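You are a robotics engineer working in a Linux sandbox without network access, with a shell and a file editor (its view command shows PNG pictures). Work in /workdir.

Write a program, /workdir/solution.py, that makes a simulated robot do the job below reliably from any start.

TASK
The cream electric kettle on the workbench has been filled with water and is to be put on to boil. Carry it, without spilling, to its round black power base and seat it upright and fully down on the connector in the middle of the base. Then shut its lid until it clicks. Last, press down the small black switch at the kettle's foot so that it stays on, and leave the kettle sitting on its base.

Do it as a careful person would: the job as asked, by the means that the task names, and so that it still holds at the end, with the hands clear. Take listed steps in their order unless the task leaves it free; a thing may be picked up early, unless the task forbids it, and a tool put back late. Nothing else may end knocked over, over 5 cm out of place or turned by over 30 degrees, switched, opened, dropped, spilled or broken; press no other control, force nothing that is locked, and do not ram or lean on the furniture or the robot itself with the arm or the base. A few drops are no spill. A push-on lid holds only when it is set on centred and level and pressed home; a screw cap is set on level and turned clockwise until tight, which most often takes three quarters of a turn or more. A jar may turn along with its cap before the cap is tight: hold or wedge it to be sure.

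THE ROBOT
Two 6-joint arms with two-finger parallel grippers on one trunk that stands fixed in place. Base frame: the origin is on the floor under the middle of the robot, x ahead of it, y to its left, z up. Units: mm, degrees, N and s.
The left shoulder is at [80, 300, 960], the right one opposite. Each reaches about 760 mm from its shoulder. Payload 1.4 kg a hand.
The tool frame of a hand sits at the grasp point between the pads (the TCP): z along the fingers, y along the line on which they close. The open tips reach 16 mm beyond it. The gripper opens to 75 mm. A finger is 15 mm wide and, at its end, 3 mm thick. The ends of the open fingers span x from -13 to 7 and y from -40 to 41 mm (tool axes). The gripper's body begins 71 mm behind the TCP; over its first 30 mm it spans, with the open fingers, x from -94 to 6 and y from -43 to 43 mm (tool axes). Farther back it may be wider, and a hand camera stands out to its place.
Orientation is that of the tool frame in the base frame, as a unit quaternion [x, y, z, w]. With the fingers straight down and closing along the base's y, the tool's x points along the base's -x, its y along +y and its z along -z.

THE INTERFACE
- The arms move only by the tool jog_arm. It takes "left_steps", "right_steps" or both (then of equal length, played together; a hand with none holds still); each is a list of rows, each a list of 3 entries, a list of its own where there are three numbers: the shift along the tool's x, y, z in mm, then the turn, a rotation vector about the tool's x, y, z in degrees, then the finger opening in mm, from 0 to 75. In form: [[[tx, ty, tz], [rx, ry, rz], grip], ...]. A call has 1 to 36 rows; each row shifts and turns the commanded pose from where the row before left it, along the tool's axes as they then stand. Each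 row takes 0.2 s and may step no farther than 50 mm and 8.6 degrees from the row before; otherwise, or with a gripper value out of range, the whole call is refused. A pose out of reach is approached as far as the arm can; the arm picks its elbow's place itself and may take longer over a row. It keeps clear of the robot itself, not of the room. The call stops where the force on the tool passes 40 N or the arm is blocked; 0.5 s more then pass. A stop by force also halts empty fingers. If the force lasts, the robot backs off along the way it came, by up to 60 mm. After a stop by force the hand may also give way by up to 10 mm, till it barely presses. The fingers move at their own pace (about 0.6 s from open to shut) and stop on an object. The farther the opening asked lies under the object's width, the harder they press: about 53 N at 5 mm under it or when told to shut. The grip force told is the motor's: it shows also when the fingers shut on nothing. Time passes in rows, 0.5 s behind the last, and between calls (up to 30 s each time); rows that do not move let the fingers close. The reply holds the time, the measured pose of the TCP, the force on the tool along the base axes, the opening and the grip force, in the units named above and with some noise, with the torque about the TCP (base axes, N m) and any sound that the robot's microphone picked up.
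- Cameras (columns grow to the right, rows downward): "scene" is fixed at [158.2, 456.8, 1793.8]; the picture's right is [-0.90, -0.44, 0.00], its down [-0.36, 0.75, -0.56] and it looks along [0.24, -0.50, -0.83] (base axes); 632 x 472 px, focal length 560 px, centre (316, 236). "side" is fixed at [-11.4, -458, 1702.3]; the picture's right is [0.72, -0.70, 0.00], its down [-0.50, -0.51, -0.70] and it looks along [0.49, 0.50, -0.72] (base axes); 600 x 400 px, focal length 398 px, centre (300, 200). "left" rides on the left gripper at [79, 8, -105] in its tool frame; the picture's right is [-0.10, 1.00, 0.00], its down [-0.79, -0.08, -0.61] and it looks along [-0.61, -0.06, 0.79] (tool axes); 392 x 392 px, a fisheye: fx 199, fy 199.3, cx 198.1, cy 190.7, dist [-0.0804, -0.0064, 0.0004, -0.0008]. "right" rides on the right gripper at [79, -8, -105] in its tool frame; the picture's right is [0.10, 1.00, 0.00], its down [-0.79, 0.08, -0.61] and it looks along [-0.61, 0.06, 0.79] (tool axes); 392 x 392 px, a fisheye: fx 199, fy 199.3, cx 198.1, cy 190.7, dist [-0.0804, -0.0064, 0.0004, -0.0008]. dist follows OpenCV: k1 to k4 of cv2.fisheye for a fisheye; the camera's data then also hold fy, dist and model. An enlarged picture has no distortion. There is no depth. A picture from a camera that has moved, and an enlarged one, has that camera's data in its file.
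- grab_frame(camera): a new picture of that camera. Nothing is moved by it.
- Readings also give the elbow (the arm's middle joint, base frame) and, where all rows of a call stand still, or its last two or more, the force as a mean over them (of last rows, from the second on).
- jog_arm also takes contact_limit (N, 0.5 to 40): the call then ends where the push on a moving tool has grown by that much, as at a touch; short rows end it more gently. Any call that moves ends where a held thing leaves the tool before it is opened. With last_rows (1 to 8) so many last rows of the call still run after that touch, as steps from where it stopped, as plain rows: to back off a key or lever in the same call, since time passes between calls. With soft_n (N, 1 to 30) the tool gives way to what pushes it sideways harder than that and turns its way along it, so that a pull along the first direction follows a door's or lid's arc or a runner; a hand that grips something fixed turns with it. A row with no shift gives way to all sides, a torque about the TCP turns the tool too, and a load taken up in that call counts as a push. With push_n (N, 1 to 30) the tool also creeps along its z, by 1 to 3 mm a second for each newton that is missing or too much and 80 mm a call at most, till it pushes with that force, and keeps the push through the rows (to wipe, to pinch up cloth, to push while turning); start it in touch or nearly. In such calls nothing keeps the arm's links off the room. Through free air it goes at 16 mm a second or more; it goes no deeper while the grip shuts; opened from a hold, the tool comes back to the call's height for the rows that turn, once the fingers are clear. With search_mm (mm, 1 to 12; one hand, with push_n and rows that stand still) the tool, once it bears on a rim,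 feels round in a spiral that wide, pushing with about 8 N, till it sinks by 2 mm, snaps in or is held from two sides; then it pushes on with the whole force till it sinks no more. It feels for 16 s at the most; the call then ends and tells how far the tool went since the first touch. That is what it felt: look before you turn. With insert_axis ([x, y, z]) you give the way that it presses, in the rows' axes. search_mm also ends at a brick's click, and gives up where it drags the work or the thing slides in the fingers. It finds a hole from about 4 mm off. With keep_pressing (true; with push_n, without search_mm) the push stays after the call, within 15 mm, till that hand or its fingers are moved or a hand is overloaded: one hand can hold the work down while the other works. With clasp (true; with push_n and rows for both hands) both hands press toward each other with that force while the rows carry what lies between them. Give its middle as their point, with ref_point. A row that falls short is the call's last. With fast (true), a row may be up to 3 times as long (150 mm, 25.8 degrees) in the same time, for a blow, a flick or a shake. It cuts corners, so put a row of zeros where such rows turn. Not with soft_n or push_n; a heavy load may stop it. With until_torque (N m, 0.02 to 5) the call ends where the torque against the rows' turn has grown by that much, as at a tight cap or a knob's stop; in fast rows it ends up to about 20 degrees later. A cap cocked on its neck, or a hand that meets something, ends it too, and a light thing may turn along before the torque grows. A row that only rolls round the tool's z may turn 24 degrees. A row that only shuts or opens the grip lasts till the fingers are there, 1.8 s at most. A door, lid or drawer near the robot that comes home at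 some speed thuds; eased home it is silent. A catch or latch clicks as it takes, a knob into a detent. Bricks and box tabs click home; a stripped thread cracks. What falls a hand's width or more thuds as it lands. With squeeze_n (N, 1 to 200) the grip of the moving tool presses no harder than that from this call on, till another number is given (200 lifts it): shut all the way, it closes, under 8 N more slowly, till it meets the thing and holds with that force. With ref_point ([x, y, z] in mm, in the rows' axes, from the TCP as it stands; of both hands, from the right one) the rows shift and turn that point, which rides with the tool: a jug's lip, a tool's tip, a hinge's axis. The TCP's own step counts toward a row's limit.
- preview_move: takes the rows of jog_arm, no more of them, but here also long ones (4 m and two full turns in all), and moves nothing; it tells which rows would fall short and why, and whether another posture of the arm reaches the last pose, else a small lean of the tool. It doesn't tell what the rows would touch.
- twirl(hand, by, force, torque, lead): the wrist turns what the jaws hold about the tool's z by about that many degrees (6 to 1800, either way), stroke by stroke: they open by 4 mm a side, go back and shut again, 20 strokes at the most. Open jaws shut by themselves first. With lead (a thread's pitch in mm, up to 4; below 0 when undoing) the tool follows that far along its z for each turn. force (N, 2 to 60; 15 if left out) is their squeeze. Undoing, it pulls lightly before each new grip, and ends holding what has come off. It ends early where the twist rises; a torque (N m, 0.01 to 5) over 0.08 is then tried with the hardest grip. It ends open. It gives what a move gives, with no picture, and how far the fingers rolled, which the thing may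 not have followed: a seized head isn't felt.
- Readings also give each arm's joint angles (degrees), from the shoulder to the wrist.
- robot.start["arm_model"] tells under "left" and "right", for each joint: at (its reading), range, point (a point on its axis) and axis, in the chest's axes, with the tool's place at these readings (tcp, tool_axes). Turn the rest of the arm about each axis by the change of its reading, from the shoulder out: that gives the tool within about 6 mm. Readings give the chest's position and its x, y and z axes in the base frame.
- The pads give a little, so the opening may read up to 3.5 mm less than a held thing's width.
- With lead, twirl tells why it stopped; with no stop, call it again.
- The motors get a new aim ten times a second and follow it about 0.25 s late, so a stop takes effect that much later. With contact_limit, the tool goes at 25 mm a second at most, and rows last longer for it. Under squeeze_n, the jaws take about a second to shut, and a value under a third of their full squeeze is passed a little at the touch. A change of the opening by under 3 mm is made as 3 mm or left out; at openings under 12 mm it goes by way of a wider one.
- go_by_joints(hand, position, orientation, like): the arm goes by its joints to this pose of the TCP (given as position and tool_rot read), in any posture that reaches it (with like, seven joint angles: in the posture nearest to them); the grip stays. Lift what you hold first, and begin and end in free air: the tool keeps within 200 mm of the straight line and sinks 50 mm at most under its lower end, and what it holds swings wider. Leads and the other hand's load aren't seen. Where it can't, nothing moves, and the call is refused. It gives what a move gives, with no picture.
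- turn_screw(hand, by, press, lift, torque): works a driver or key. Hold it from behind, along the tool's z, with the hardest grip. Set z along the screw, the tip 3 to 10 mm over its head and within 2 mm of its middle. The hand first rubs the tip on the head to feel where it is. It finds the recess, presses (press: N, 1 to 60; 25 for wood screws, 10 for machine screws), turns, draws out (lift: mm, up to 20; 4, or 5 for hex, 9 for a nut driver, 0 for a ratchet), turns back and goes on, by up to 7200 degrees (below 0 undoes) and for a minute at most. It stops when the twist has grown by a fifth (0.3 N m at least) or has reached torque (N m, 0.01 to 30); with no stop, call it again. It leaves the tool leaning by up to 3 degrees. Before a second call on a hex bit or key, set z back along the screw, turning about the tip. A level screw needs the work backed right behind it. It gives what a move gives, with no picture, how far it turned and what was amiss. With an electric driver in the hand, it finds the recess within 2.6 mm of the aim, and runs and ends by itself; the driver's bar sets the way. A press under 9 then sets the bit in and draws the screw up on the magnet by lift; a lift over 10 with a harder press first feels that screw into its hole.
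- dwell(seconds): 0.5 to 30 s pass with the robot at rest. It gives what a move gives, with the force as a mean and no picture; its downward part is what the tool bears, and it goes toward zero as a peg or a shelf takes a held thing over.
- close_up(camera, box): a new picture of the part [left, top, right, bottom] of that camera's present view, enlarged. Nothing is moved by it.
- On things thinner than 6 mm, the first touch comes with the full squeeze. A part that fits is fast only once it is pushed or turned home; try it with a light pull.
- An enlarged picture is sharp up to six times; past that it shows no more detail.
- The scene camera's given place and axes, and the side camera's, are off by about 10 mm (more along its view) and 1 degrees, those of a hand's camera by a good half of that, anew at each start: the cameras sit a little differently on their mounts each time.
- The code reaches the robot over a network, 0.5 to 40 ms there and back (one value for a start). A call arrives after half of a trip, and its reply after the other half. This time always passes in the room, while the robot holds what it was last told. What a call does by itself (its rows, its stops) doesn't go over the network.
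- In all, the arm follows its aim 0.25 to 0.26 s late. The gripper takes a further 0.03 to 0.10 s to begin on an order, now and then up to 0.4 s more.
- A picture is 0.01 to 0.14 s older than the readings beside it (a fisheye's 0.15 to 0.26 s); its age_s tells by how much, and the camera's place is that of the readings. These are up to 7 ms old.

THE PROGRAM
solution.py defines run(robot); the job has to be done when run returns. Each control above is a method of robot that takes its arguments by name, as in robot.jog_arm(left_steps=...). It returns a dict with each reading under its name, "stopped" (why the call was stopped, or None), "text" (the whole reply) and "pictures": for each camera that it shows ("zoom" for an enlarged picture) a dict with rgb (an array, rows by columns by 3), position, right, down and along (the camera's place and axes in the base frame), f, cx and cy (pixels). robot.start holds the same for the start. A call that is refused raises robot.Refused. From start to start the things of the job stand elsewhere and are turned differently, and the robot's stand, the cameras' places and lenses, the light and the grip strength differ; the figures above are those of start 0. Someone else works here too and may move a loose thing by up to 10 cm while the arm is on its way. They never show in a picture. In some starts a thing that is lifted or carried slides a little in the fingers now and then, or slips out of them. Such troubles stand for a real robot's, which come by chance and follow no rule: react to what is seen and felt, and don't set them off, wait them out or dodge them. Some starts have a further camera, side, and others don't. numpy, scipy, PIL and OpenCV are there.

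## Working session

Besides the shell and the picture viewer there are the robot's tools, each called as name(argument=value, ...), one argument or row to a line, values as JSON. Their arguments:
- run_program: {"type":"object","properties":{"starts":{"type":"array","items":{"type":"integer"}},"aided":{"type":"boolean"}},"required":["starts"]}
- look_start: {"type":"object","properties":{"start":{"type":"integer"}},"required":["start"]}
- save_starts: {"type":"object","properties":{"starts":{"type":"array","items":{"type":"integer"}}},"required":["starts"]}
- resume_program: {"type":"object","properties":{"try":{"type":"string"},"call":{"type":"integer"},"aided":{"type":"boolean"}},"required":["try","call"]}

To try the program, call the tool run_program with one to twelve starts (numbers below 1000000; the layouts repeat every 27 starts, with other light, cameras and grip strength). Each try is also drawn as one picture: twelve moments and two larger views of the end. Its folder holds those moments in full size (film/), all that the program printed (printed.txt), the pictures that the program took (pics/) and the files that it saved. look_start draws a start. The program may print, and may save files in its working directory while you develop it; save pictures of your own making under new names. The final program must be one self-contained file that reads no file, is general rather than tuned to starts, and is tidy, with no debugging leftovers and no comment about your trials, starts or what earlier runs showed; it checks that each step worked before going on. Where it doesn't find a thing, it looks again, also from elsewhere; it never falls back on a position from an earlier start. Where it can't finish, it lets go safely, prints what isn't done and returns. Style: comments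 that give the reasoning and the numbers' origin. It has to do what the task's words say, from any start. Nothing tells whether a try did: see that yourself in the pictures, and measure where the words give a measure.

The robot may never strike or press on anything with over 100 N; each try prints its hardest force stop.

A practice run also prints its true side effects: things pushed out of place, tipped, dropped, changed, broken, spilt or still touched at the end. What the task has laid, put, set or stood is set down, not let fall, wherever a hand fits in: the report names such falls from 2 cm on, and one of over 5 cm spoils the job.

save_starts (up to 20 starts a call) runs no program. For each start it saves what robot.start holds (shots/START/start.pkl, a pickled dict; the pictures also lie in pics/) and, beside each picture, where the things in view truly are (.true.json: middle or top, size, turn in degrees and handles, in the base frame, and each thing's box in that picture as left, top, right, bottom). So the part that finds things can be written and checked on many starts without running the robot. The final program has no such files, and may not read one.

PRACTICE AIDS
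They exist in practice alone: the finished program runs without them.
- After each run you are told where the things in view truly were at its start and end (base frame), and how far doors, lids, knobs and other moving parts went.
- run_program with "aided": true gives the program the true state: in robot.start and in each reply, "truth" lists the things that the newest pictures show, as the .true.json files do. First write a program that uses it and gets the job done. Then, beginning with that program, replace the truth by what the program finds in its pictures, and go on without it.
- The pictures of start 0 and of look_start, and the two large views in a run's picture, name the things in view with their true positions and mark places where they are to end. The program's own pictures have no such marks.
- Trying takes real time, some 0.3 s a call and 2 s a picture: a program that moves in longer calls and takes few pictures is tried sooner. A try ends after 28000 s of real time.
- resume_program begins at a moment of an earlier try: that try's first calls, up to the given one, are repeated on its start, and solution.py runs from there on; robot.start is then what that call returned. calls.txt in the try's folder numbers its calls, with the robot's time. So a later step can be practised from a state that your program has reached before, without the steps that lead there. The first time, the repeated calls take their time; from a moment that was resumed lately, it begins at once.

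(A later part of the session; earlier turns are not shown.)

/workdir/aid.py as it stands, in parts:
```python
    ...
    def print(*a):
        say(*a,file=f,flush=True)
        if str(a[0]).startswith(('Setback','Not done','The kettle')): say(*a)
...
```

run_program(
  starts=[1000,1003,1006,1009,1012,1015,1018,1021,1024,1028],
)

```text
start 1000: the program ran to its end; ended at 142 s after 136 calls; force stops 0; side effects: none; picture: runs/027_start1000/film.png
truly, at the start (base frame, mm): kettle middle [567.0, -5.0, 951.0], turned 178.0 degrees; kettle base top [597.0, -229.0, 870.0], turned 3.0 degrees; kettle lid middle [545.0, -5.0, 1110.0], turned to 81.9 degrees (shut 0.0, open 82.0); kettle switch middle [546.0, 92.0, 875.0], turned to -0.0 degrees (shut 0.0, open 14.0); plastic sheet middle [482.0, 268.0, 854.0], turned -88.0 degrees; blister mould middle [477.0, 413.0, 857.0], turned -88.0 degrees; kettle base middle [597.0, -229.0, 865.0], turned -177.0 degrees; vacuum former power switch middle [627.0, 364.0, 895.0], turned to -12.0 degrees (shut -12.0, open 12.0); vacuum former vacuum key middle [633.0, 214.0, 895.0], slid to -0.0 (shut 0.0, open 3.0); radio middle [583.0, -468.0, 949.0], turned -88.0 degrees; tea drawer middle [590.0, -338.0, 718.0], slid to 0.0 (shut 0.0, open 330.0); radio volume knob middle [533.0, -522.0, 909.0], turned to 0.0 degrees (shut 0.0, open 270.0); scenery drawer middle [569.0, 192.0, 718.0], slid to 0.0 (shut 0.0, open 330.0); filament spool middle [480.0, 579.0, 886.0], turned 122.0 degrees; radio tuning knob middle [535.0, -569.0, 909.0], turned to 0.0 degrees (shut 0.0, open 270.0); vacuum former middle [742.0, 278.0, 899.0], turned -88.0 degrees
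truly, at the end (base frame, mm): kettle middle [568.0, -215.0, 967.0], turned 150.0 degrees; kettle base top [597.0, -228.0, 870.0], turned 3.0 degrees; kettle lid middle [591.0, -229.0, 1068.0], turned to -0.0 degrees (shut 0.0, open 82.0); kettle switch middle [595.0, -120.0, 882.0], turned to 14.0 degrees (shut 0.0, open 14.0); plastic sheet middle [482.0, 268.0, 854.0], turned -88.0 degrees; blister mould middle [477.0, 413.0, 857.0], turned -88.0 degrees; radio middle [583.0, -468.0, 949.0], turned -88.0 degrees; radio volume knob middle [533.0, -522.0, 909.0], turned to 0.0 degrees (shut 0.0, open 270.0); kettle base middle [597.0, -228.0, 865.0], turned -177.0 degrees; vacuum former power switch middle [627.0, 364.0, 895.0], turned to -12.0 degrees (shut -12.0, open 12.0); vacuum former vacuum key middle [633.0, 214.0, 895.0], slid to -0.0 (shut 0.0, open 3.0); radio tuning knob middle [535.0, -569.0, 909.0], turned to 0.0 degrees (shut 0.0, open 270.0); filament spool middle [480.0, 579.0, 886.0], turned 122.0 degrees
truly, parts that move: kettle lid turns from 0 (shut) to 82 (open) degrees: 81.9 at the start, -0 to 81.9 on the way, -0 at the end; kettle switch turns from 0 (shut) to 14 (open) degrees: -0 at the start, -0 to 14 on the way, 14 at the end; vacuum former power switch turns from -12 (shut) to 12 (open) degrees: -12 at the start, -12 to -12 on the way, -12 at the end; vacuum former vacuum key slides from 0 (shut) to 3 (open) mm: -0 at the start, -0 to -0 on the way, -0 at the end; tea drawer slides from 0 (shut) to 330 (open) mm: 0 at the start, 0 to 0 on the way, 0 at the end; radio volume knob turns from 0 (shut) to 270 (open) degrees: 0 at the start, 0 to 0 on the way, 0 at the end; scenery drawer slides from 0 (shut) to 330 (open) mm: 0 at the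 start, 0 to 0 on the way, 0 at the end; radio tuning knob turns from 0 (shut) to 270 (open) degrees: 0 at the start, 0 to 0 on the way, 0 at the end
The kettle sits on its base, shut and switched on.

start 1003: the program ran to its end; ended at 159 s after 175 calls; force stops 0; side effects: none; picture: runs/027_start1003/film.png
truly, at the start (base frame, mm): kettle middle [589.0, 139.0, 966.0], turned -84.0 degrees; kettle base top [673.0, -84.0, 885.0], turned 98.0 degrees; kettle lid middle [591.0, 118.0, 1124.0], turned to 81.9 degrees (shut 0.0, open 82.0); kettle switch middle [495.0, 106.0, 890.0], turned to -0.0 degrees (shut 0.0, open 14.0); plastic sheet middle [540.0, 350.0, 869.0], turned -83.0 degrees; blister mould middle [523.0, 494.0, 871.0], turned -83.0 degrees; scenery drawer middle [632.0, 280.0, 733.0], slid to 0.0 (shut 0.0, open 330.0); radio volume knob middle [654.0, -435.0, 924.0], turned to 0.0 degrees (shut 0.0, open 270.0); vacuum former vacuum key middle [695.0, 307.0, 910.0], slid to -0.0 (shut 0.0, open 3.0); radio middle [699.0, -377.0, 964.0], turned -83.0 degrees; vacuum former power switch middle [677.0, 456.0, 909.0], turned to -12.0 degrees (shut -12.0, open 12.0); radio tuning knob middle [659.0, -481.0, 924.0], turned to 0.0 degrees (shut 0.0, open 270.0); tea drawer middle [695.0, -246.0, 733.0], slid to 0.0 (shut 0.0, open 330.0); kettle base middle [673.0, -84.0, 879.0], turned -82.0 degrees; filament spool middle [514.0, 659.0, 900.0], turned 127.0 degrees; vacuum former middle [798.0, 380.0, 914.0], turned -83.0 degrees
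truly, at the end (base frame, mm): kettle middle [642.0, -85.0, 982.0], turned -175.0 degrees; kettle base top [673.0, -84.0, 885.0], turned 98.0 degrees; kettle lid middle [670.0, -83.0, 1083.0], turned to -0.0 degrees (shut 0.0, open 82.0); kettle switch middle [610.0, 8.0, 897.0], turned to 14.0 degrees (shut 0.0, open 14.0); plastic sheet middle [540.0, 350.0, 869.0], turned -83.0 degrees; radio volume knob middle [654.0, -435.0, 924.0], turned to 0.0 degrees (shut 0.0, open 270.0); radio middle [699.0, -377.0, 964.0], turned -83.0 degrees; blister mould middle [523.0, 494.0, 871.0], turned -83.0 degrees
truly, parts that move: kettle lid turns from 0 (shut) to 82 (open) degrees: 81.9 at the start, -0 to 81.9 on the way, -0 at the end; kettle switch turns from 0 (shut) to 14 (open) degrees: -0 at the start, -0 to 14 on the way, 14 at the end; scenery drawer slides from 0 (shut) to 330 (open) mm: 0 at the start, 0 to 0 on the way, 0 at the end; radio volume knob turns from 0 (shut) to 270 (open) degrees: 0 at the start, 0 to 0 on the way, 0 at the end; vacuum former vacuum key slides from 0 (shut) to 3 (open) mm: -0 at the start, -0 to -0 on the way, -0 at the end; vacuum former power switch turns from -12 (shut) to 12 (open) degrees: -12 at the start, -12 to -12 on the way, -12 at the end; radio tuning knob turns from 0 (shut) to 270 (open) degrees: 0 at the start, 0 to 0 on the way, 0 at the end; tea drawer slides from 0 (shut) to 330 (open) mm: 0 at the start, 0 to 0 on the way, 0 at the end
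The kettle sits on its base, shut and switched on.

start 1006: the program ran to its end; ended at 143 s after 143 calls; force stops 0; side effects: none; picture: runs/027_start1006/film.png
truly, at the start (base frame, mm): kettle middle [597.0, 53.0, 957.0], turned 176.0 degrees; kettle base top [676.0, -177.0, 876.0], turned -81.0 degrees; kettle lid middle [575.0, 54.0, 1115.0], turned to 81.9 degrees (shut 0.0, open 82.0); kettle switch middle [580.0, 151.0, 881.0], turned to -0.0 degrees (shut 0.0, open 14.0); plastic sheet middle [587.0, 312.0, 860.0], turned -89.0 degrees; blister mould middle [586.0, 457.0, 862.0], turned -89.0 degrees; radio volume knob middle [615.0, -480.0, 915.0], turned to 0.0 degrees (shut 0.0, open 270.0); radio middle [666.0, -427.0, 955.0], turned -89.0 degrees; kettle base middle [676.0, -177.0, 871.0], turned 99.0 degrees; radio tuning knob middle [615.0, -527.0, 915.0], turned to 0.0 degrees (shut 0.0, open 270.0); tea drawer middle [676.0, -297.0, 724.0], slid to 0.0 (shut 0.0, open 330.0); scenery drawer middle [671.0, 233.0, 724.0], slid to 0.0 (shut 0.0, open 330.0); vacuum former vacuum key middle [736.0, 253.0, 901.0], slid to -0.0 (shut 0.0, open 3.0); vacuum former power switch middle [734.0, 403.0, 901.0], turned to -12.0 degrees (shut -12.0, open 12.0); filament spool middle [594.0, 622.0, 892.0], turned 121.0 degrees; battery charger volts knob middle [818.0, -343.0, 937.0], turned to 0.0 degrees (shut 0.0, open 270.0)
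truly, at the end (base frame, mm): kettle middle [648.0, -163.0, 973.0], turned 150.0 degrees; kettle base top [676.0, -177.0, 876.0], turned -81.0 degrees; kettle lid middle [672.0, -178.0, 1074.0], turned to -0.0 degrees (shut 0.0, open 82.0); kettle switch middle [676.0, -69.0, 888.0], turned to 14.0 degrees (shut 0.0, open 14.0); plastic sheet middle [587.0, 312.0, 860.0], turned -89.0 degrees; radio middle [666.0, -427.0, 955.0], turned -89.0 degrees; radio volume knob middle [615.0, -480.0, 915.0], turned to 0.0 degrees (shut 0.0, open 270.0); blister mould middle [586.0, 457.0, 862.0], turned -89.0 degrees
truly, parts that move: kettle lid turns from 0 (shut) to 82 (open) degrees: 81.9 at the start, -0 to 81.9 on the way, -0 at the end; kettle switch turns from 0 (shut) to 14 (open) degrees: -0 at the start, -0 to 14 on the way, 14 at the end; radio volume knob turns from 0 (shut) to 270 (open) degrees: 0 at the start, 0 to 0 on the way, 0 at the end; radio tuning knob turns from 0 (shut) to 270 (open) degrees: 0 at the start, 0 to 0 on the way, 0 at the end; tea drawer slides from 0 (shut) to 330 (open) mm: 0 at the start, 0 to 0 on the way, 0 at the end; scenery drawer slides from 0 (shut) to 330 (open) mm: 0 at the start, 0 to 0 on the way, 0 at the end; vacuum former vacuum key slides from 0 (shut) to 3 (open) mm: -0 at the start, -0 to -0 on the way, -0 at the end; vacuum former power switch turns from -12 (shut) to 12 (open) degrees: -12 at the start, -12 to -12 on the way, -12 at the end
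The kettle sits on its base, shut and switched on.

start 1009: the program ran to its end; ended at 201 s after 217 calls; force stops 0; side effects: none; picture: runs/027_start1009/film.png
truly, at the start (base frame, mm): kettle middle [622.0, 72.0, 964.0], turned 177.0 degrees; kettle base top [686.0, -153.0, 883.0], turned 11.0 degrees; kettle lid middle [600.0, 73.0, 1122.0], turned to 81.9 degrees (shut 0.0, open 82.0); kettle switch middle [604.0, 170.0, 888.0], turned to -0.0 degrees (shut 0.0, open 14.0); plastic sheet middle [579.0, 312.0, 867.0], turned -87.0 degrees; blister mould middle [571.0, 456.0, 869.0], turned -87.0 degrees; radio volume knob middle [640.0, -478.0, 922.0], turned to 0.0 degrees (shut 0.0, open 270.0); scenery drawer middle [666.0, 236.0, 731.0], slid to 0.0 (shut 0.0, open 330.0); radio middle [688.0, -424.0, 962.0], turned -87.0 degrees; kettle base middle [686.0, -153.0, 878.0], turned -169.0 degrees; radio tuning knob middle [642.0, -525.0, 922.0], turned to 0.0 degrees (shut 0.0, open 270.0); tea drawer middle [694.0, -293.0, 731.0], slid to 0.0 (shut 0.0, open 330.0); vacuum former vacuum key middle [730.0, 259.0, 908.0], slid to -0.0 (shut 0.0, open 3.0); vacuum former power switch middle [722.0, 409.0, 908.0], turned to -12.0 degrees (shut -12.0, open 12.0); filament spool middle [573.0, 622.0, 899.0], turned 123.0 degrees; vacuum former middle [838.0, 325.0, 912.0], turned -87.0 degrees
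truly, at the end (base frame, mm): kettle middle [663.0, -132.0, 980.0], turned 140.0 degrees; kettle base top [686.0, -153.0, 883.0], turned 11.0 degrees; kettle lid middle [684.0, -151.0, 1081.0], turned to -0.0 degrees (shut 0.0, open 82.0); kettle switch middle [706.0, -44.0, 895.0], turned to 14.0 degrees (shut 0.0, open 14.0); plastic sheet middle [579.0, 312.0, 867.0], turned -87.0 degrees; blister mould middle [571.0, 456.0, 869.0], turned -87.0 degrees
truly, parts that move: kettle lid turns from 0 (shut) to 82 (open) degrees: 81.9 at the start, -0 to 82 on the way, -0 at the end; kettle switch turns from 0 (shut) to 14 (open) degrees: -0 at the start, -0 to 14 on the way, 14 at the end; radio volume knob turns from 0 (shut) to 270 (open) degrees: 0 at the start, 0 to 0 on the way, 0 at the end; scenery drawer slides from 0 (shut) to 330 (open) mm: 0 at the start, 0 to 0 on the way, 0 at the end; radio tuning knob turns from 0 (shut) to 270 (open) degrees: 0 at the start, 0 to 0 on the way, 0 at the end; tea drawer slides from 0 (shut) to 330 (open) mm: 0 at the start, 0 to 0 on the way, 0 at the end; vacuum former vacuum key slides from 0 (shut) to 3 (open) mm: -0 at the start, -0 to -0 on the way, -0 at the end; vacuum former power switch turns from -12 (shut) to 12 (open) degrees: -12 at the start, -12 to -12 on the way, -12 at the end
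Setback: the kettle has slid in the fingers
The kettle sits on its base, shut and switched on.

start 1012: the program ran to its end; ended at 139 s after 135 calls; force stops 0; side effects: none; picture: runs/027_start1012/film.png
truly, at the start (base frame, mm): kettle middle [501.0, 41.0, 952.0], turned -177.0 degrees; kettle base top [585.0, -199.0, 871.0], turned -175.0 degrees; kettle lid middle [479.0, 39.0, 1111.0], turned to 81.9 degrees (shut 0.0, open 82.0); kettle switch middle [472.0, 136.0, 877.0], turned to -0.0 degrees (shut 0.0, open 14.0); plastic sheet middle [497.0, 300.0, 856.0], turned -94.0 degrees; blister mould middle [509.0, 445.0, 858.0], turned -94.0 degrees; radio volume knob middle [456.0, -491.0, 910.0], turned to 0.0 degrees (shut 0.0, open 270.0); radio middle [512.0, -443.0, 951.0], turned -94.0 degrees; scenery drawer middle [574.0, 214.0, 719.0], slid to 0.0 (shut 0.0, open 330.0); vacuum former power switch middle [652.0, 378.0, 896.0], turned to -12.0 degrees (shut -12.0, open 12.0); radio tuning knob middle [453.0, -538.0, 910.0], turned to 0.0 degrees (shut 0.0, open 270.0); tea drawer middle [534.0, -315.0, 719.0], slid to 0.0 (shut 0.0, open 330.0); kettle base middle [585.0, -199.0, 866.0], turned 5.0 degrees; filament spool middle [531.0, 608.0, 887.0], turned 116.0 degrees; vacuum former middle [757.0, 280.0, 901.0], turned -94.0 degrees; battery charger volts knob middle [671.0, -373.0, 933.0], turned to 0.0 degrees (shut 0.0, open 270.0)
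truly, at the end (base frame, mm): kettle middle [558.0, -182.0, 968.0], turned 151.0 degrees; kettle base top [585.0, -199.0, 871.0], turned -175.0 degrees; kettle lid middle [582.0, -196.0, 1069.0], turned to -0.0 degrees (shut 0.0, open 82.0); kettle switch middle [584.0, -87.0, 883.0], turned to 14.0 degrees (shut 0.0, open 14.0); radio middle [512.0, -443.0, 951.0], turned -94.0 degrees; plastic sheet middle [497.0, 300.0, 856.0], turned -94.0 degrees; radio volume knob middle [456.0, -491.0, 910.0], turned to 0.0 degrees (shut 0.0, open 270.0); blister mould middle [509.0, 445.0, 858.0], turned -94.0 degrees; kettle base middle [585.0, -199.0, 866.0], turned 5.0 degrees; vacuum former vacuum key middle [641.0, 229.0, 896.0], slid to -0.0 (shut 0.0, open 3.0); battery charger volts knob middle [671.0, -373.0, 933.0], turned to 0.0 degrees (shut 0.0, open 270.0); vacuum former power switch middle [652.0, 378.0, 896.0], turned to -12.0 degrees (shut -12.0, open 12.0)
truly, parts that move: kettle lid turns from 0 (shut) to 82 (open) degrees: 81.9 at the start, -0 to 82 on the way, -0 at the end; kettle switch turns from 0 (shut) to 14 (open) degrees: -0 at the start, -0 to 14 on the way, 14 at the end; radio volume knob turns from 0 (shut) to 270 (open) degrees: 0 at the start, 0 to 0 on the way, 0 at the end; scenery drawer slides from 0 (shut) to 330 (open) mm: 0 at the start, 0 to 0 on the way, 0 at the end; vacuum former power switch turns from -12 (shut) to 12 (open) degrees: -12 at the start, -12 to -12 on the way, -12 at the end; radio tuning knob turns from 0 (shut) to 270 (open) degrees: 0 at the start, 0 to 0 on the way, 0 at the end; tea drawer slides from 0 (shut) to 330 (open) mm: 0 at the start, 0 to 0 on the way, 0 at the end; battery charger volts knob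 turns from 0 (shut) to 270 (open) degrees: 0 at the start, 0 to 0 on the way, 0 at the end
The kettle sits on its base, shut and switched on.

start 1015: the program ran to its end; ended at 134 s after 136 calls; force stops 0; side effects: none; picture: runs/027_start1015/film.png
truly, at the start (base frame, mm): kettle middle [592.0, 130.0, 965.0], turned -159.0 degrees; kettle base top [647.0, -75.0, 884.0], turned 95.0 degrees; kettle lid middle [572.0, 122.0, 1123.0], turned to 81.9 degrees (shut 0.0, open 82.0); kettle switch middle [535.0, 212.0, 889.0], turned to -0.0 degrees (shut 0.0, open 14.0); plastic sheet middle [499.0, 383.0, 868.0], turned -85.0 degrees; radio volume knob middle [592.0, -403.0, 923.0], turned to 0.0 degrees (shut 0.0, open 270.0); radio tuning knob middle [596.0, -450.0, 923.0], turned to 0.0 degrees (shut 0.0, open 270.0); radio middle [638.0, -347.0, 963.0], turned -85.0 degrees; blister mould middle [486.0, 528.0, 871.0], turned -85.0 degrees; tea drawer middle [638.0, -216.0, 732.0], slid to 0.0 (shut 0.0, open 330.0); scenery drawer middle [589.0, 311.0, 732.0], slid to 0.0 (shut 0.0, open 330.0); kettle base middle [647.0, -75.0, 879.0], turned -85.0 degrees; vacuum former power switch middle [638.0, 486.0, 909.0], turned to -12.0 degrees (shut -12.0, open 12.0); battery charger volts knob middle [784.0, -251.0, 945.0], turned to 0.0 degrees (shut 0.0, open 270.0); battery charger power button middle [789.0, -246.0, 898.0], slid to -0.0 (shut 0.0, open 2.0); battery charger amps knob middle [791.0, -335.0, 945.0], turned to 0.0 degrees (shut 0.0, open 270.0)
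truly, at the end (base frame, mm): kettle middle [614.0, -77.0, 981.0], turned -175.0 degrees; kettle base top [646.0, -75.0, 884.0], turned 95.0 degrees; kettle lid middle [642.0, -75.0, 1082.0], turned to -0.0 degrees (shut 0.0, open 82.0); kettle switch middle [582.0, 17.0, 896.0], turned to 14.0 degrees (shut 0.0, open 14.0); plastic sheet middle [499.0, 383.0, 868.0], turned -85.0 degrees; radio volume knob middle [592.0, -403.0, 923.0], turned to 0.0 degrees (shut 0.0, open 270.0); radio middle [638.0, -347.0, 963.0], turned -85.0 degrees; radio tuning knob middle [596.0, -450.0, 923.0], turned to 0.0 degrees (shut 0.0, open 270.0); vacuum former vacuum key middle [652.0, 337.0, 909.0], slid to -0.0 (shut 0.0, open 3.0); blister mould middle [486.0, 528.0, 871.0], turned -85.0 degrees
truly, parts that move: kettle lid turns from 0 (shut) to 82 (open) degrees: 81.9 at the start, -0 to 81.9 on the way, -0 at the end; kettle switch turns from 0 (shut) to 14 (open) degrees: -0 at the start, -0 to 14 on the way, 14 at the end; radio volume knob turns from 0 (shut) to 270 (open) degrees: 0 at the start, 0 to 0 on the way, 0 at the end; radio tuning knob turns from 0 (shut) to 270 (open) degrees: 0 at the start, 0 to 0 on the way, 0 at the end; tea drawer slides from 0 (shut) to 330 (open) mm: 0 at the start, 0 to 0 on the way, 0 at the end; scenery drawer slides from 0 (shut) to 330 (open) mm: 0 at the start, 0 to 0 on the way, 0 at the end; vacuum former power switch turns from -12 (shut) to 12 (open) degrees: -12 at the start, -12 to -12 on the way, -12 at the end; battery charger volts knob turns from 0 (shut) to 270 (open) degrees: 0 at the start, 0 to 0 on the way, 0 at the end
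The kettle sits on its base, shut and switched on.

start 1018: the program ran to its end; ended at 172 s after 191 calls; force stops 0; side effects: none; picture: runs/027_start1018/film.png
truly, at the start (base frame, mm): kettle middle [570.0, 70.0, 959.0], turned -87.0 degrees; kettle base top [613.0, -172.0, 878.0], turned -93.0 degrees; kettle lid middle [572.0, 48.0, 1118.0], turned to 81.9 degrees (shut 0.0, open 82.0); kettle switch middle [475.0, 41.0, 884.0], turned to -0.0 degrees (shut 0.0, open 14.0); plastic sheet middle [493.0, 308.0, 863.0], turned -87.0 degrees; blister mould middle [486.0, 453.0, 865.0], turned -87.0 degrees; radio volume knob middle [553.0, -482.0, 917.0], turned to 0.0 degrees (shut 0.0, open 270.0); radio middle [602.0, -428.0, 958.0], turned -87.0 degrees; scenery drawer middle [581.0, 232.0, 726.0], slid to 0.0 (shut 0.0, open 330.0); kettle base middle [613.0, -172.0, 873.0], turned 87.0 degrees; vacuum former power switch middle [637.0, 405.0, 903.0], turned to -12.0 degrees (shut -12.0, open 12.0); tea drawer middle [607.0, -297.0, 726.0], slid to 0.0 (shut 0.0, open 330.0); radio tuning knob middle [555.0, -529.0, 917.0], turned to 0.0 degrees (shut 0.0, open 270.0); filament spool middle [488.0, 618.0, 894.0], turned 123.0 degrees; vacuum former middle [753.0, 321.0, 908.0], turned -87.0 degrees; battery charger volts knob middle [751.0, -338.0, 940.0], turned to 0.0 degrees (shut 0.0, open 270.0)
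truly, at the end (base frame, mm): kettle middle [584.0, -174.0, 975.0], turned -175.0 degrees; kettle lid middle [612.0, -172.0, 1076.0], turned to -0.0 degrees (shut 0.0, open 82.0); kettle switch middle [553.0, -80.0, 890.0], turned to 14.0 degrees (shut 0.0, open 14.0); plastic sheet middle [493.0, 308.0, 863.0], turned -87.0 degrees; radio middle [602.0, -428.0, 958.0], turned -87.0 degrees; blister mould middle [486.0, 453.0, 865.0], turned -87.0 degrees; radio volume knob middle [553.0, -482.0, 917.0], turned to 0.0 degrees (shut 0.0, open 270.0); vacuum former vacuum key middle [645.0, 255.0, 903.0], slid to -0.0 (shut 0.0, open 3.0); radio tuning knob middle [555.0, -529.0, 917.0], turned to 0.0 degrees (shut 0.0, open 270.0); vacuum former power switch middle [637.0, 405.0, 903.0], turned to -12.0 degrees (shut -12.0, open 12.0); kettle base middle [613.0, -172.0, 873.0], turned 87.0 degrees
truly, parts that move: kettle lid turns from 0 (shut) to 82 (open) degrees: 81.9 at the start, -0 to 81.9 on the way, -0 at the end; kettle switch turns from 0 (shut) to 14 (open) degrees: -0 at the start, -0 to 14 on the way, 14 at the end; radio volume knob turns from 0 (shut) to 270 (open) degrees: 0 at the start, 0 to 0 on the way, 0 at the end; scenery drawer slides from 0 (shut) to 330 (open) mm: 0 at the start, 0 to 0 on the way, 0 at the end; vacuum former power switch turns from -12 (shut) to 12 (open) degrees: -12 at the start, -12 to -12 on the way, -12 at the end; tea drawer slides from 0 (shut) to 330 (open) mm: 0 at the start, 0 to 0 on the way, 0 at the end; radio tuning knob turns from 0 (shut) to 270 (open) degrees: 0 at the start, 0 to 0 on the way, 0 at the end; battery charger volts knob turns from 0 (shut) to 270 (open) degrees: 0 at the start, 0 to 0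 on the way, 0 at the end
The kettle sits on its base, shut and switched on.

start 1021: the program ran to its end; ended at 217 s after 239 calls; force stops 0; side effects: none; picture: runs/027_start1021/film.png
truly, at the start (base frame, mm): kettle middle [559.0, 36.0, 960.0], turned -89.0 degrees; kettle base top [624.0, -186.0, 879.0], turned 93.0 degrees; kettle lid middle [560.0, 14.0, 1119.0], turned to 81.9 degrees (shut 0.0, open 82.0); kettle switch middle [463.0, 10.0, 885.0], turned to -0.0 degrees (shut 0.0, open 14.0); plastic sheet middle [496.0, 279.0, 864.0], turned -87.0 degrees; blister mould middle [489.0, 423.0, 866.0], turned -87.0 degrees; kettle base middle [624.0, -186.0, 874.0], turned -87.0 degrees; vacuum former vacuum key middle [647.0, 226.0, 904.0], slid to -0.0 (shut 0.0, open 3.0); scenery drawer middle [583.0, 203.0, 727.0], slid to 0.0 (shut 0.0, open 330.0); radio volume knob middle [555.0, -511.0, 918.0], turned to 0.0 degrees (shut 0.0, open 270.0); tea drawer middle [610.0, -327.0, 727.0], slid to 0.0 (shut 0.0, open 330.0); radio middle [604.0, -457.0, 959.0], turned -87.0 degrees; filament spool middle [491.0, 589.0, 895.0], turned 123.0 degrees; radio tuning knob middle [557.0, -558.0, 918.0], turned to 0.0 degrees (shut 0.0, open 270.0); vacuum former middle [756.0, 291.0, 909.0], turned -87.0 degrees; battery charger volts knob middle [753.0, -367.0, 941.0], turned to 0.0 degrees (shut 0.0, open 270.0)
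truly, at the end (base frame, mm): kettle middle [598.0, -165.0, 976.0], turned 140.0 degrees; kettle base top [624.0, -186.0, 879.0], turned 93.0 degrees; kettle lid middle [619.0, -184.0, 1077.0], turned to -0.0 degrees (shut 0.0, open 82.0); kettle switch middle [642.0, -77.0, 891.0], turned to 14.0 degrees (shut 0.0, open 14.0); plastic sheet middle [496.0, 279.0, 864.0], turned -87.0 degrees; blister mould middle [489.0, 423.0, 866.0], turned -87.0 degrees; radio middle [604.0, -457.0, 959.0], turned -87.0 degrees; radio volume knob middle [555.0, -511.0, 918.0], turned to 0.0 degrees (shut 0.0, open 270.0); kettle base middle [624.0, -186.0, 874.0], turned -87.0 degrees; vacuum former vacuum key middle [647.0, 226.0, 904.0], slid to -0.0 (shut 0.0, open 3.0); vacuum former power switch middle [640.0, 376.0, 904.0], turned to -12.0 degrees (shut -12.0, open 12.0); radio tuning knob middle [557.0, -558.0, 918.0], turned to 0.0 degrees (shut 0.0, open 270.0)
truly, parts that move: kettle lid turns from 0 (shut) to 82 (open) degrees: 81.9 at the start, -0 to 81.9 on the way, -0 at the end; kettle switch turns from 0 (shut) to 14 (open) degrees: -0 at the start, -0 to 14 on the way, 14 at the end; vacuum former vacuum key slides from 0 (shut) to 3 (open) mm: -0 at the start, -0 to -0 on the way, -0 at the end; scenery drawer slides from 0 (shut) to 330 (open) mm: 0 at the start, 0 to 0 on the way, 0 at the end; radio volume knob turns from 0 (shut) to 270 (open) degrees: 0 at the start, 0 to 0 on the way, 0 at the end; tea drawer slides from 0 (shut) to 330 (open) mm: 0 at the start, 0 to 0 on the way, 0 at the end; radio tuning knob turns from 0 (shut) to 270 (open) degrees: 0 at the start, 0 to 0 on the way, 0 at the end; battery charger volts knob turns from 0 (shut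) to 270 (open) degrees: 0 at the start, 0 to 0 on the way, 0 at the end
The kettle sits on its base, shut and switched on.

start 1024: the program ran to its end; ended at 225 s after 238 calls; force stops 0; side effects: none; picture: runs/027_start1024/film.png
truly, at the start (base frame, mm): kettle middle [528.0, 18.0, 963.0], turned -86.0 degrees; kettle base top [607.0, -225.0, 882.0], turned 174.0 degrees; kettle lid middle [530.0, -3.0, 1121.0], turned to 81.9 degrees (shut 0.0, open 82.0); kettle switch middle [434.0, -12.0, 887.0], turned to -0.0 degrees (shut 0.0, open 14.0); plastic sheet middle [490.0, 262.0, 866.0], turned -88.0 degrees; blister mould middle [484.0, 407.0, 868.0], turned -88.0 degrees; kettle base middle [607.0, -225.0, 877.0], turned -6.0 degrees; vacuum former power switch middle [634.0, 359.0, 907.0], turned to -12.0 degrees (shut -12.0, open 12.0); tea drawer middle [600.0, -343.0, 730.0], slid to 0.0 (shut 0.0, open 330.0); scenery drawer middle [577.0, 186.0, 730.0], slid to 0.0 (shut 0.0, open 330.0); radio middle [594.0, -474.0, 961.0], turned -88.0 degrees; radio volume knob middle [545.0, -528.0, 921.0], turned to 0.0 degrees (shut 0.0, open 270.0); filament spool middle [486.0, 573.0, 898.0], turned 122.0 degrees; radio tuning knob middle [547.0, -575.0, 921.0], turned to 0.0 degrees (shut 0.0, open 270.0); vacuum former middle [750.0, 274.0, 911.0], turned -88.0 degrees; battery charger volts knob middle [744.0, -385.0, 943.0], turned to 0.0 degrees (shut 0.0, open 270.0)
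truly, at the end (base frame, mm): kettle middle [577.0, -206.0, 979.0], turned 150.0 degrees; kettle base top [607.0, -225.0, 882.0], turned 174.0 degrees; kettle lid middle [601.0, -221.0, 1080.0], turned to -0.0 degrees (shut 0.0, open 82.0); kettle switch middle [605.0, -112.0, 894.0], turned to 14.0 degrees (shut 0.0, open 14.0); plastic sheet middle [490.0, 262.0, 866.0], turned -88.0 degrees; blister mould middle [484.0, 407.0, 868.0], turned -88.0 degrees; radio middle [594.0, -474.0, 961.0], turned -88.0 degrees; vacuum former power switch middle [634.0, 359.0, 907.0], turned to -12.0 degrees (shut -12.0, open 12.0); vacuum former vacuum key middle [641.0, 209.0, 907.0], slid to -0.0 (shut 0.0, open 3.0); kettle base middle [607.0, -225.0, 877.0], turned -6.0 degrees; radio volume knob middle [545.0, -528.0, 921.0], turned to 0.0 degrees (shut 0.0, open 270.0); filament spool middle [486.0, 573.0, 898.0], turned 122.0 degrees
truly, parts that move: kettle lid turns from 0 (shut) to 82 (open) degrees: 81.9 at the start, -0 to 82 on the way, -0 at the end; kettle switch turns from 0 (shut) to 14 (open) degrees: -0 at the start, -0 to 14 on the way, 14 at the end; vacuum former power switch turns from -12 (shut) to 12 (open) degrees: -12 at the start, -12 to -12 on the way, -12 at the end; tea drawer slides from 0 (shut) to 330 (open) mm: 0 at the start, 0 to 0 on the way, 0 at the end; scenery drawer slides from 0 (shut) to 330 (open) mm: 0 at the start, 0 to 0 on the way, 0 at the end; radio volume knob turns from 0 (shut) to 270 (open) degrees: 0 at the start, 0 to 0 on the way, 0 at the end; radio tuning knob turns from 0 (shut) to 270 (open) degrees: 0 at the start, 0 to 0 on the way, 0 at the end; battery charger volts knob turns from 0 (shut) to 270 (open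) degrees: 0 at the start, 0 to 0 on the way, 0 at the end
The kettle sits on its base, shut and switched on.

start 1028: the program ran to its end; ended at 143 s after 157 calls; force stops 0; side effects: none; picture: runs/027_start1028/film.png
truly, at the start (base frame, mm): kettle middle [636.0, 106.0, 951.0], turned -93.0 degrees; kettle base top [655.0, -137.0, 869.0], turned 98.0 degrees; kettle lid middle [635.0, 84.0, 1109.0], turned to 81.9 degrees (shut 0.0, open 82.0); kettle switch middle [538.0, 88.0, 875.0], turned to -0.0 degrees (shut 0.0, open 14.0); plastic sheet middle [585.0, 351.0, 854.0], turned -93.0 degrees; radio volume knob middle [558.0, -441.0, 908.0], turned to 0.0 degrees (shut 0.0, open 270.0); radio middle [613.0, -392.0, 949.0], turned -93.0 degrees; radio tuning knob middle [555.0, -488.0, 908.0], turned to 0.0 degrees (shut 0.0, open 270.0); blister mould middle [594.0, 496.0, 856.0], turned -93.0 degrees; tea drawer middle [632.0, -263.0, 717.0], slid to 0.0 (shut 0.0, open 330.0); kettle base middle [655.0, -137.0, 864.0], turned -82.0 degrees; scenery drawer middle [664.0, 266.0, 717.0], slid to 0.0 (shut 0.0, open 330.0); vacuum former vacuum key middle [730.0, 282.0, 895.0], slid to -0.0 (shut 0.0, open 3.0); vacuum former power switch middle [738.0, 432.0, 894.0], turned to -12.0 degrees (shut -12.0, open 12.0); battery charger volts knob middle [771.0, -319.0, 931.0], turned to 0.0 degrees (shut 0.0, open 270.0); battery charger power button middle [777.0, -315.0, 883.0], slid to -0.0 (shut 0.0, open 2.0)
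truly, at the end (base frame, mm): kettle middle [624.0, -145.0, 967.0], turned -165.0 degrees; kettle base top [655.0, -137.0, 869.0], turned 98.0 degrees; kettle lid middle [651.0, -139.0, 1067.0], turned to -0.0 degrees (shut 0.0, open 82.0); kettle switch middle [577.0, -59.0, 881.0], turned to 14.0 degrees (shut 0.0, open 14.0); radio volume knob middle [558.0, -441.0, 908.0], turned to 0.0 degrees (shut 0.0, open 270.0); radio middle [613.0, -392.0, 949.0], turned -93.0 degrees; plastic sheet middle [585.0, 351.0, 854.0], turned -93.0 degrees; radio tuning knob middle [555.0, -488.0, 908.0], turned to 0.0 degrees (shut 0.0, open 270.0)
truly, parts that move: kettle lid turns from 0 (shut) to 82 (open) degrees: 81.9 at the start, -0 to 81.9 on the way, -0 at the end; kettle switch turns from 0 (shut) to 14 (open) degrees: -0 at the start, -0 to 14 on the way, 14 at the end; radio volume knob turns from 0 (shut) to 270 (open) degrees: 0 at the start, 0 to 0 on the way, 0 at the end; radio tuning knob turns from 0 (shut) to 270 (open) degrees: 0 at the start, 0 to 0 on the way, 0 at the end; tea drawer slides from 0 (shut) to 330 (open) mm: 0 at the start, 0 to 0 on the way, 0 at the end; scenery drawer slides from 0 (shut) to 330 (open) mm: 0 at the start, 0 to 0 on the way, 0 at the end; vacuum former vacuum key slides from 0 (shut) to 3 (open) mm: -0 at the start, -0 to -0 on the way, -0 at the end; vacuum former power switch turns from -12 (shut) to 12 (open) degrees: -12 at the start, -12 to -12 on the way, -12 at the end
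The kettle sits on its base, shut and switched on.
```

View /workdir/runs/027_start1009/film.png

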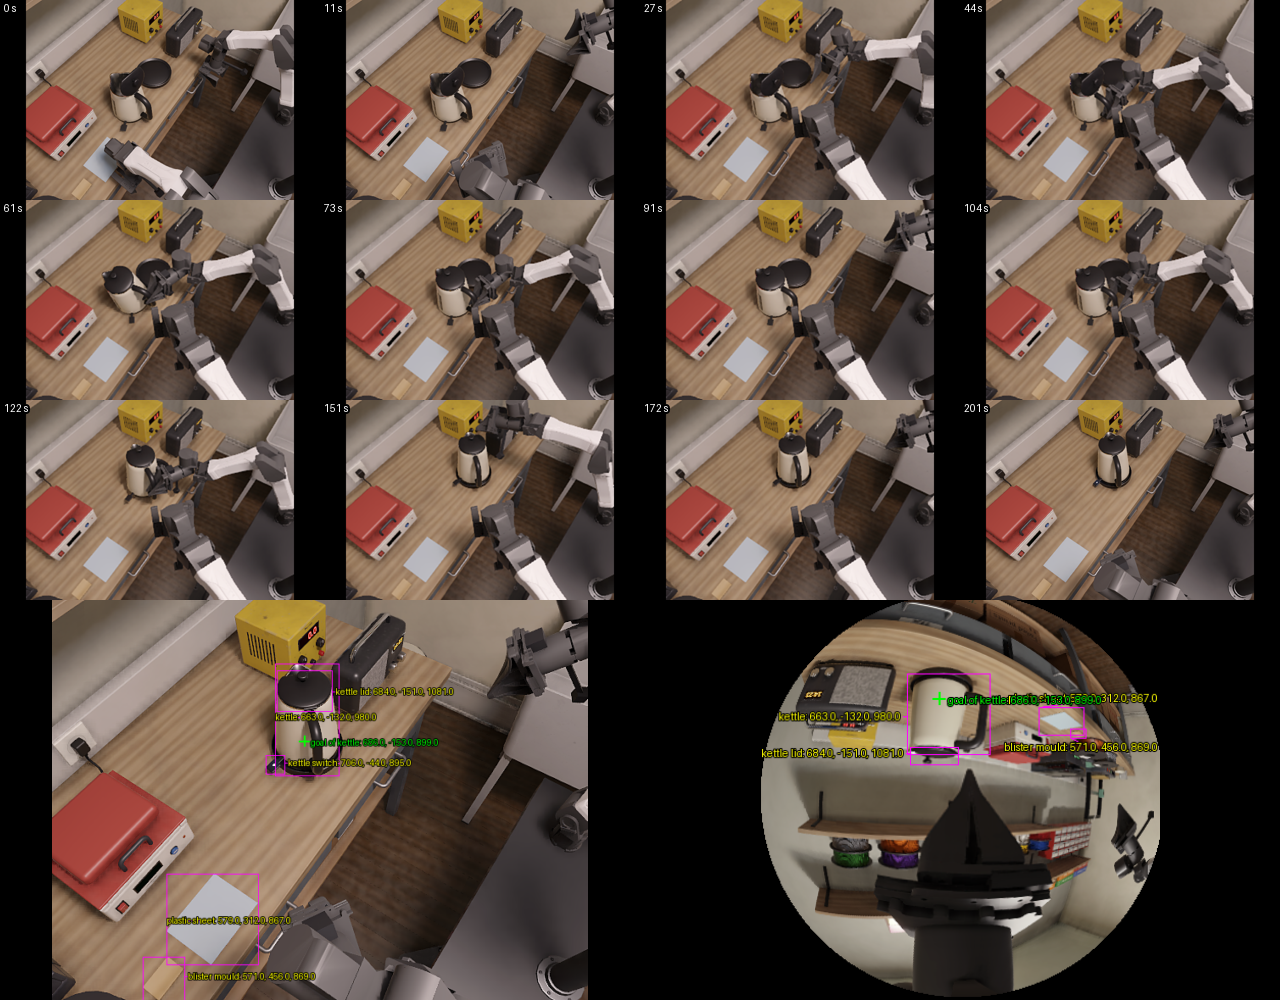

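```bash
cd /workdir && cp solution.py final_v1.py && ls runs/027_start1009 runs/027_start1009/film | head -40; python3 -c "print([s%27 for s in [1000, 1003, 1006, 1009, 1012, 1015, 1018, 1021, 1024, 1028]])"
```

```text
runs/027_start1009:
calls.txt
film
film.png
pics
printed.txt
solution.py

runs/027_start1009/film:
00_0s.png
01_11s.png
02_27s.png
03_44s.png
04_61s.png
05_73s.png
06_91s.png
07_104s.png
08_122s.png
09_151s.png
10_172s.png
11_201s.png
[1, 4, 7, 10, 13, 16, 19, 22, 25, 2]
```

run_program(
  starts=[2025,2028,2030,2031,2033,2034,2036,2037,2039,2040,2042,2043],
)

```text
start 2025: the program ran to its end; ended at 154 s after 152 calls; force stops 0; side effects: none; picture: runs/028_start2025/film.png
truly, at the start (base frame, mm): kettle middle [517.0, 62.0, 961.0], turned -84.0 degrees; kettle base top [588.0, -180.0, 879.0], turned -169.0 degrees; kettle lid middle [520.0, 40.0, 1119.0], turned to 81.9 degrees (shut 0.0, open 82.0); kettle switch middle [423.0, 27.0, 885.0], turned to -0.0 degrees (shut 0.0, open 14.0); plastic sheet middle [427.0, 295.0, 864.0], turned -84.0 degrees; blister mould middle [411.0, 439.0, 866.0], turned -84.0 degrees; vacuum former power switch middle [564.0, 400.0, 904.0], turned to -12.0 degrees (shut -12.0, open 12.0); scenery drawer middle [518.0, 224.0, 727.0], slid to 0.0 (shut 0.0, open 330.0); vacuum former middle [685.0, 322.0, 909.0], turned -84.0 degrees; radio volume knob middle [531.0, -491.0, 918.0], turned to 0.0 degrees (shut 0.0, open 270.0); filament spool middle [404.0, 604.0, 895.0], turned 126.0 degrees; radio middle [576.0, -433.0, 959.0], turned -84.0 degrees; kettle base middle [588.0, -180.0, 874.0], turned 11.0 degrees; tea drawer middle [574.0, -303.0, 727.0], slid to 0.0 (shut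 0.0, open 330.0); vacuum former lid middle [697.0, 324.0, 975.0], turned to -0.0 degrees (shut 0.0, open 100.0); radio tuning knob middle [535.0, -537.0, 918.0], turned to 0.0 degrees (shut 0.0, open 270.0)
truly, at the end (base frame, mm): kettle middle [554.0, -182.0, 977.0], turned -175.0 degrees; kettle lid middle [582.0, -180.0, 1077.0], turned to -0.0 degrees (shut 0.0, open 82.0); kettle switch middle [522.0, -89.0, 891.0], turned to 14.0 degrees (shut 0.0, open 14.0); plastic sheet middle [427.0, 295.0, 864.0], turned -84.0 degrees; blister mould middle [411.0, 439.0, 866.0], turned -84.0 degrees; vacuum former vacuum key middle [581.0, 251.0, 905.0], slid to -0.0 (shut 0.0, open 3.0); radio middle [576.0, -433.0, 959.0], turned -84.0 degrees; vacuum former power switch middle [564.0, 400.0, 904.0], turned to -12.0 degrees (shut -12.0, open 12.0); radio volume knob middle [531.0, -491.0, 918.0], turned to 0.0 degrees (shut 0.0, open 270.0); kettle base middle [588.0, -180.0, 874.0], turned 11.0 degrees; radio tuning knob middle [535.0, -537.0, 918.0], turned to 0.0 degrees (shut 0.0, open 270.0); vacuum former lid middle [697.0, 324.0, 975.0], turned to -0.0 degrees (shut 0.0, open 100.0); filament spool middle [404.0, 604.0, 895.0], turned 126.0 degrees
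truly, parts that move: kettle lid turns from 0 (shut) to 82 (open) degrees: 81.9 at the start, -0 to 81.9 on the way, -0 at the end; kettle switch turns from 0 (shut) to 14 (open) degrees: -0 at the start, -0 to 14 on the way, 14 at the end; vacuum former power switch turns from -12 (shut) to 12 (open) degrees: -12 at the start, -12 to -12 on the way, -12 at the end; scenery drawer slides from 0 (shut) to 330 (open) mm: 0 at the start, 0 to 0 on the way, 0 at the end; radio volume knob turns from 0 (shut) to 270 (open) degrees: 0 at the start, 0 to 0 on the way, 0 at the end; tea drawer slides from 0 (shut) to 330 (open) mm: 0 at the start, 0 to 0 on the way, 0 at the end; vacuum former lid turns from 0 (shut) to 100 (open) degrees: -0 at the start, -0 to -0 on the way, -0 at the end; radio tuning knob turns from 0 (shut) to 270 (open) degrees: 0 at the start, 0 to 0 on the way, 0 at the end
The kettle sits on its base, shut and switched on.

start 2028: the program ran to its end; ended at 194 s after 208 calls; force stops 0; side effects: none; picture: runs/028_start2028/film.png
truly, at the start (base frame, mm): kettle middle [559.0, 81.0, 950.0], turned -98.0 degrees; kettle base top [678.0, -136.0, 868.0], turned 93.0 degrees; kettle lid middle [557.0, 60.0, 1108.0], turned to 81.9 degrees (shut 0.0, open 82.0); kettle switch middle [461.0, 71.0, 874.0], turned to -0.0 degrees (shut 0.0, open 14.0); plastic sheet middle [547.0, 327.0, 853.0], turned -87.0 degrees; blister mould middle [538.0, 472.0, 855.0], turned -87.0 degrees; radio volume knob middle [612.0, -463.0, 907.0], turned to 0.0 degrees (shut 0.0, open 270.0); radio middle [660.0, -408.0, 948.0], turned -87.0 degrees; scenery drawer middle [634.0, 252.0, 716.0], slid to 0.0 (shut 0.0, open 330.0);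 vacuum former vacuum key middle [698.0, 275.0, 894.0], slid to -0.0 (shut 0.0, open 3.0); radio tuning knob middle [614.0, -509.0, 907.0], turned to 0.0 degrees (shut 0.0, open 270.0); vacuum former power switch middle [689.0, 425.0, 893.0], turned to -12.0 degrees (shut -12.0, open 12.0); tea drawer middle [665.0, -277.0, 716.0], slid to 0.0 (shut 0.0, open 330.0); kettle base middle [678.0, -136.0, 863.0], turned -87.0 degrees; filament spool middle [539.0, 637.0, 884.0], turned 123.0 degrees; vacuum former middle [806.0, 342.0, 898.0], turned -87.0 degrees
truly, at the end (base frame, mm): kettle middle [641.0, -140.0, 966.0], turned -166.0 degrees; kettle base top [676.0, -136.0, 868.0], turned 93.0 degrees; kettle lid middle [669.0, -134.0, 1066.0], turned to -0.0 degrees (shut 0.0, open 82.0); kettle switch middle [595.0, -53.0, 880.0], turned to 14.0 degrees (shut 0.0, open 14.0); plastic sheet middle [547.0, 327.0, 853.0], turned -87.0 degrees; radio middle [660.0, -408.0, 948.0], turned -87.0 degrees; radio volume knob middle [612.0, -463.0, 907.0], turned to 0.0 degrees (shut 0.0, open 270.0); blister mould middle [538.0, 472.0, 855.0], turned -87.0 degrees
truly, parts that move: kettle lid turns from 0 (shut) to 82 (open) degrees: 81.9 at the start, -0 to 81.9 on the way, -0 at the end; kettle switch turns from 0 (shut) to 14 (open) degrees: -0 at the start, -0 to 14 on the way, 14 at the end; radio volume knob turns from 0 (shut) to 270 (open) degrees: 0 at the start, 0 to 0 on the way, 0 at the end; scenery drawer slides from 0 (shut) to 330 (open) mm: 0 at the start, 0 to 0 on the way, 0 at the end; vacuum former vacuum key slides from 0 (shut) to 3 (open) mm: -0 at the start, -0 to -0 on the way, -0 at the end; radio tuning knob turns from 0 (shut) to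 270 (open) degrees: 0 at the start, 0 to 0 on the way, 0 at the end; vacuum former power switch turns from -12 (shut) to 12 (open) degrees: -12 at the start, -12 to -12 on the way, -12 at the end; tea drawer slides from 0 (shut) to 330 (open) mm: 0 at the start, 0 to 0 on the way, 0 at the end
Setback: the kettle has slid in the fingers
Setback: the left arm stopped in row 3 (left hand): the arm was blocked; the commanded pose is now the measured one
The kettle sits on its base, shut and switched on.

start 2030: the program ran to its end; ended at 259 s after 252 calls; force stops 0; side effects: none; picture: runs/028_start2030/film.png
truly, at the start (base frame, mm): kettle middle [504.0, 143.0, 963.0], turned -177.0 degrees; kettle base top [610.0, -71.0, 882.0], turned -105.0 degrees; kettle lid middle [482.0, 141.0, 1121.0], turned to 81.9 degrees (shut 0.0, open 82.0); kettle switch middle [475.0, 238.0, 887.0], turned to -0.0 degrees (shut 0.0, open 14.0); plastic sheet middle [456.0, 362.0, 866.0], turned -84.0 degrees; blister mould middle [440.0, 506.0, 869.0], turned -84.0 degrees; radio volume knob middle [563.0, -423.0, 921.0], turned to 0.0 degrees (shut 0.0, open 270.0); scenery drawer middle [548.0, 291.0, 730.0], slid to 0.0 (shut 0.0, open 330.0); radio middle [609.0, -366.0, 961.0], turned -84.0 degrees; radio tuning knob middle [568.0, -470.0, 921.0], turned to 0.0 degrees (shut 0.0, open 270.0); vacuum former power switch middle [593.0, 467.0, 907.0], turned to -12.0 degrees (shut -12.0, open 12.0); tea drawer middle [606.0, -235.0, 730.0], slid to 0.0 (shut 0.0, open 330.0); kettle base middle [610.0, -71.0, 877.0], turned 75.0 degrees; vacuum former middle [714.0, 390.0, 911.0], turned -84.0 degrees; vacuum former lid middle [727.0, 391.0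, 977.0], turned to -0.0 degrees (shut 0.0, open 100.0); battery charger volts knob middle [752.0, -267.0, 943.0], turned to 0.0 degrees (shut 0.0, open 270.0)
truly, at the end (base frame, mm): kettle middle [588.0, -50.0, 979.0], turned 141.0 degrees; kettle base top [610.0, -71.0, 882.0], turned -105.0 degrees; kettle lid middle [609.0, -68.0, 1080.0], turned to -0.0 degrees (shut 0.0, open 82.0); kettle switch middle [629.0, 39.0, 894.0], turned to 14.0 degrees (shut 0.0, open 14.0); plastic sheet middle [456.0, 362.0, 866.0], turned -84.0 degrees; radio middle [609.0, -366.0, 961.0], turned -84.0 degrees; radio volume knob middle [563.0, -423.0, 921.0], turned to 0.0 degrees (shut 0.0, open 270.0); radio tuning knob middle [568.0, -470.0, 921.0], turned to 0.0 degrees (shut 0.0, open 270.0); vacuum former vacuum key middle [610.0, 318.0, 907.0], slid to -0.0 (shut 0.0, open 3.0); blister mould middle [440.0, 506.0, 869.0], turned -84.0 degrees; vacuum former power switch middle [593.0, 467.0, 907.0], turned to -12.0 degrees (shut -12.0, open 12.0)
truly, parts that move: kettle lid turns from 0 (shut) to 82 (open) degrees: 81.9 at the start, -0 to 81.9 on the way, -0 at the end; kettle switch turns from 0 (shut) to 14 (open) degrees: -0 at the start, -0 to 14 on the way, 14 at the end; radio volume knob turns from 0 (shut) to 270 (open) degrees: 0 at the start, 0 to 0 on the way, 0 at the end; scenery drawer slides from 0 (shut) to 330 (open) mm: 0 at the start, 0 to 0 on the way, 0 at the end; radio tuning knob turns from 0 (shut) to 270 (open) degrees: 0 at the start, 0 to 0 on the way, 0 at the end; vacuum former power switch turns from -12 (shut) to 12 (open) degrees: -12 at the start, -12 to -12 on the way, -12 at the end; tea drawer slides from 0 (shut) to 330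 (open) mm: 0 at the start, 0 to 0 on the way, 0 at the end; vacuum former lid turns from 0 (shut) to 100 (open) degrees: -0 at the start, -0 to -0 on the way, -0 at the end
Setback: the kettle was lost from view
The kettle sits on its base, shut and switched on.

start 2031: the program ran to its end; ended at 153 s after 149 calls; force stops 0; side effects: none; picture: runs/028_start2031/film.png
truly, at the start (base frame, mm): kettle middle [572.0, 81.0, 967.0], turned 177.0 degrees; kettle base top [634.0, -167.0, 886.0], turned 87.0 degrees; kettle lid middle [551.0, 81.0, 1126.0], turned to 81.9 degrees (shut 0.0, open 82.0); kettle switch middle [553.0, 178.0, 891.0], turned to -0.0 degrees (shut 0.0, open 14.0); plastic sheet middle [526.0, 306.0, 870.0], turned -91.0 degrees; blister mould middle [529.0, 451.0, 873.0], turned -91.0 degrees; scenery drawer middle [608.0, 224.0, 734.0], slid to 0.0 (shut 0.0, open 330.0); vacuum former vacuum key middle [674.0, 243.0, 911.0], slid to -0.0 (shut 0.0, open 3.0); vacuum former power switch middle [676.0, 393.0, 911.0], turned to -12.0 degrees (shut -12.0, open 12.0); radio volume knob middle [531.0, -486.0, 925.0], turned to 0.0 degrees (shut 0.0, open 270.0); radio middle [584.0, -435.0, 965.0], turned -91.0 degrees; radio tuning knob middle [530.0, -533.0, 925.0], turned to 0.0 degrees (shut 0.0, open 270.0); tea drawer middle [598.0, -306.0, 734.0], slid to 0.0 (shut 0.0, open 330.0); filament spool middle [542.0, 616.0, 902.0], turned 119.0 degrees; kettle base middle [634.0, -167.0, 881.0], turned -93.0 degrees; vacuum former middle [786.0, 301.0, 915.0], turned -91.0 degrees
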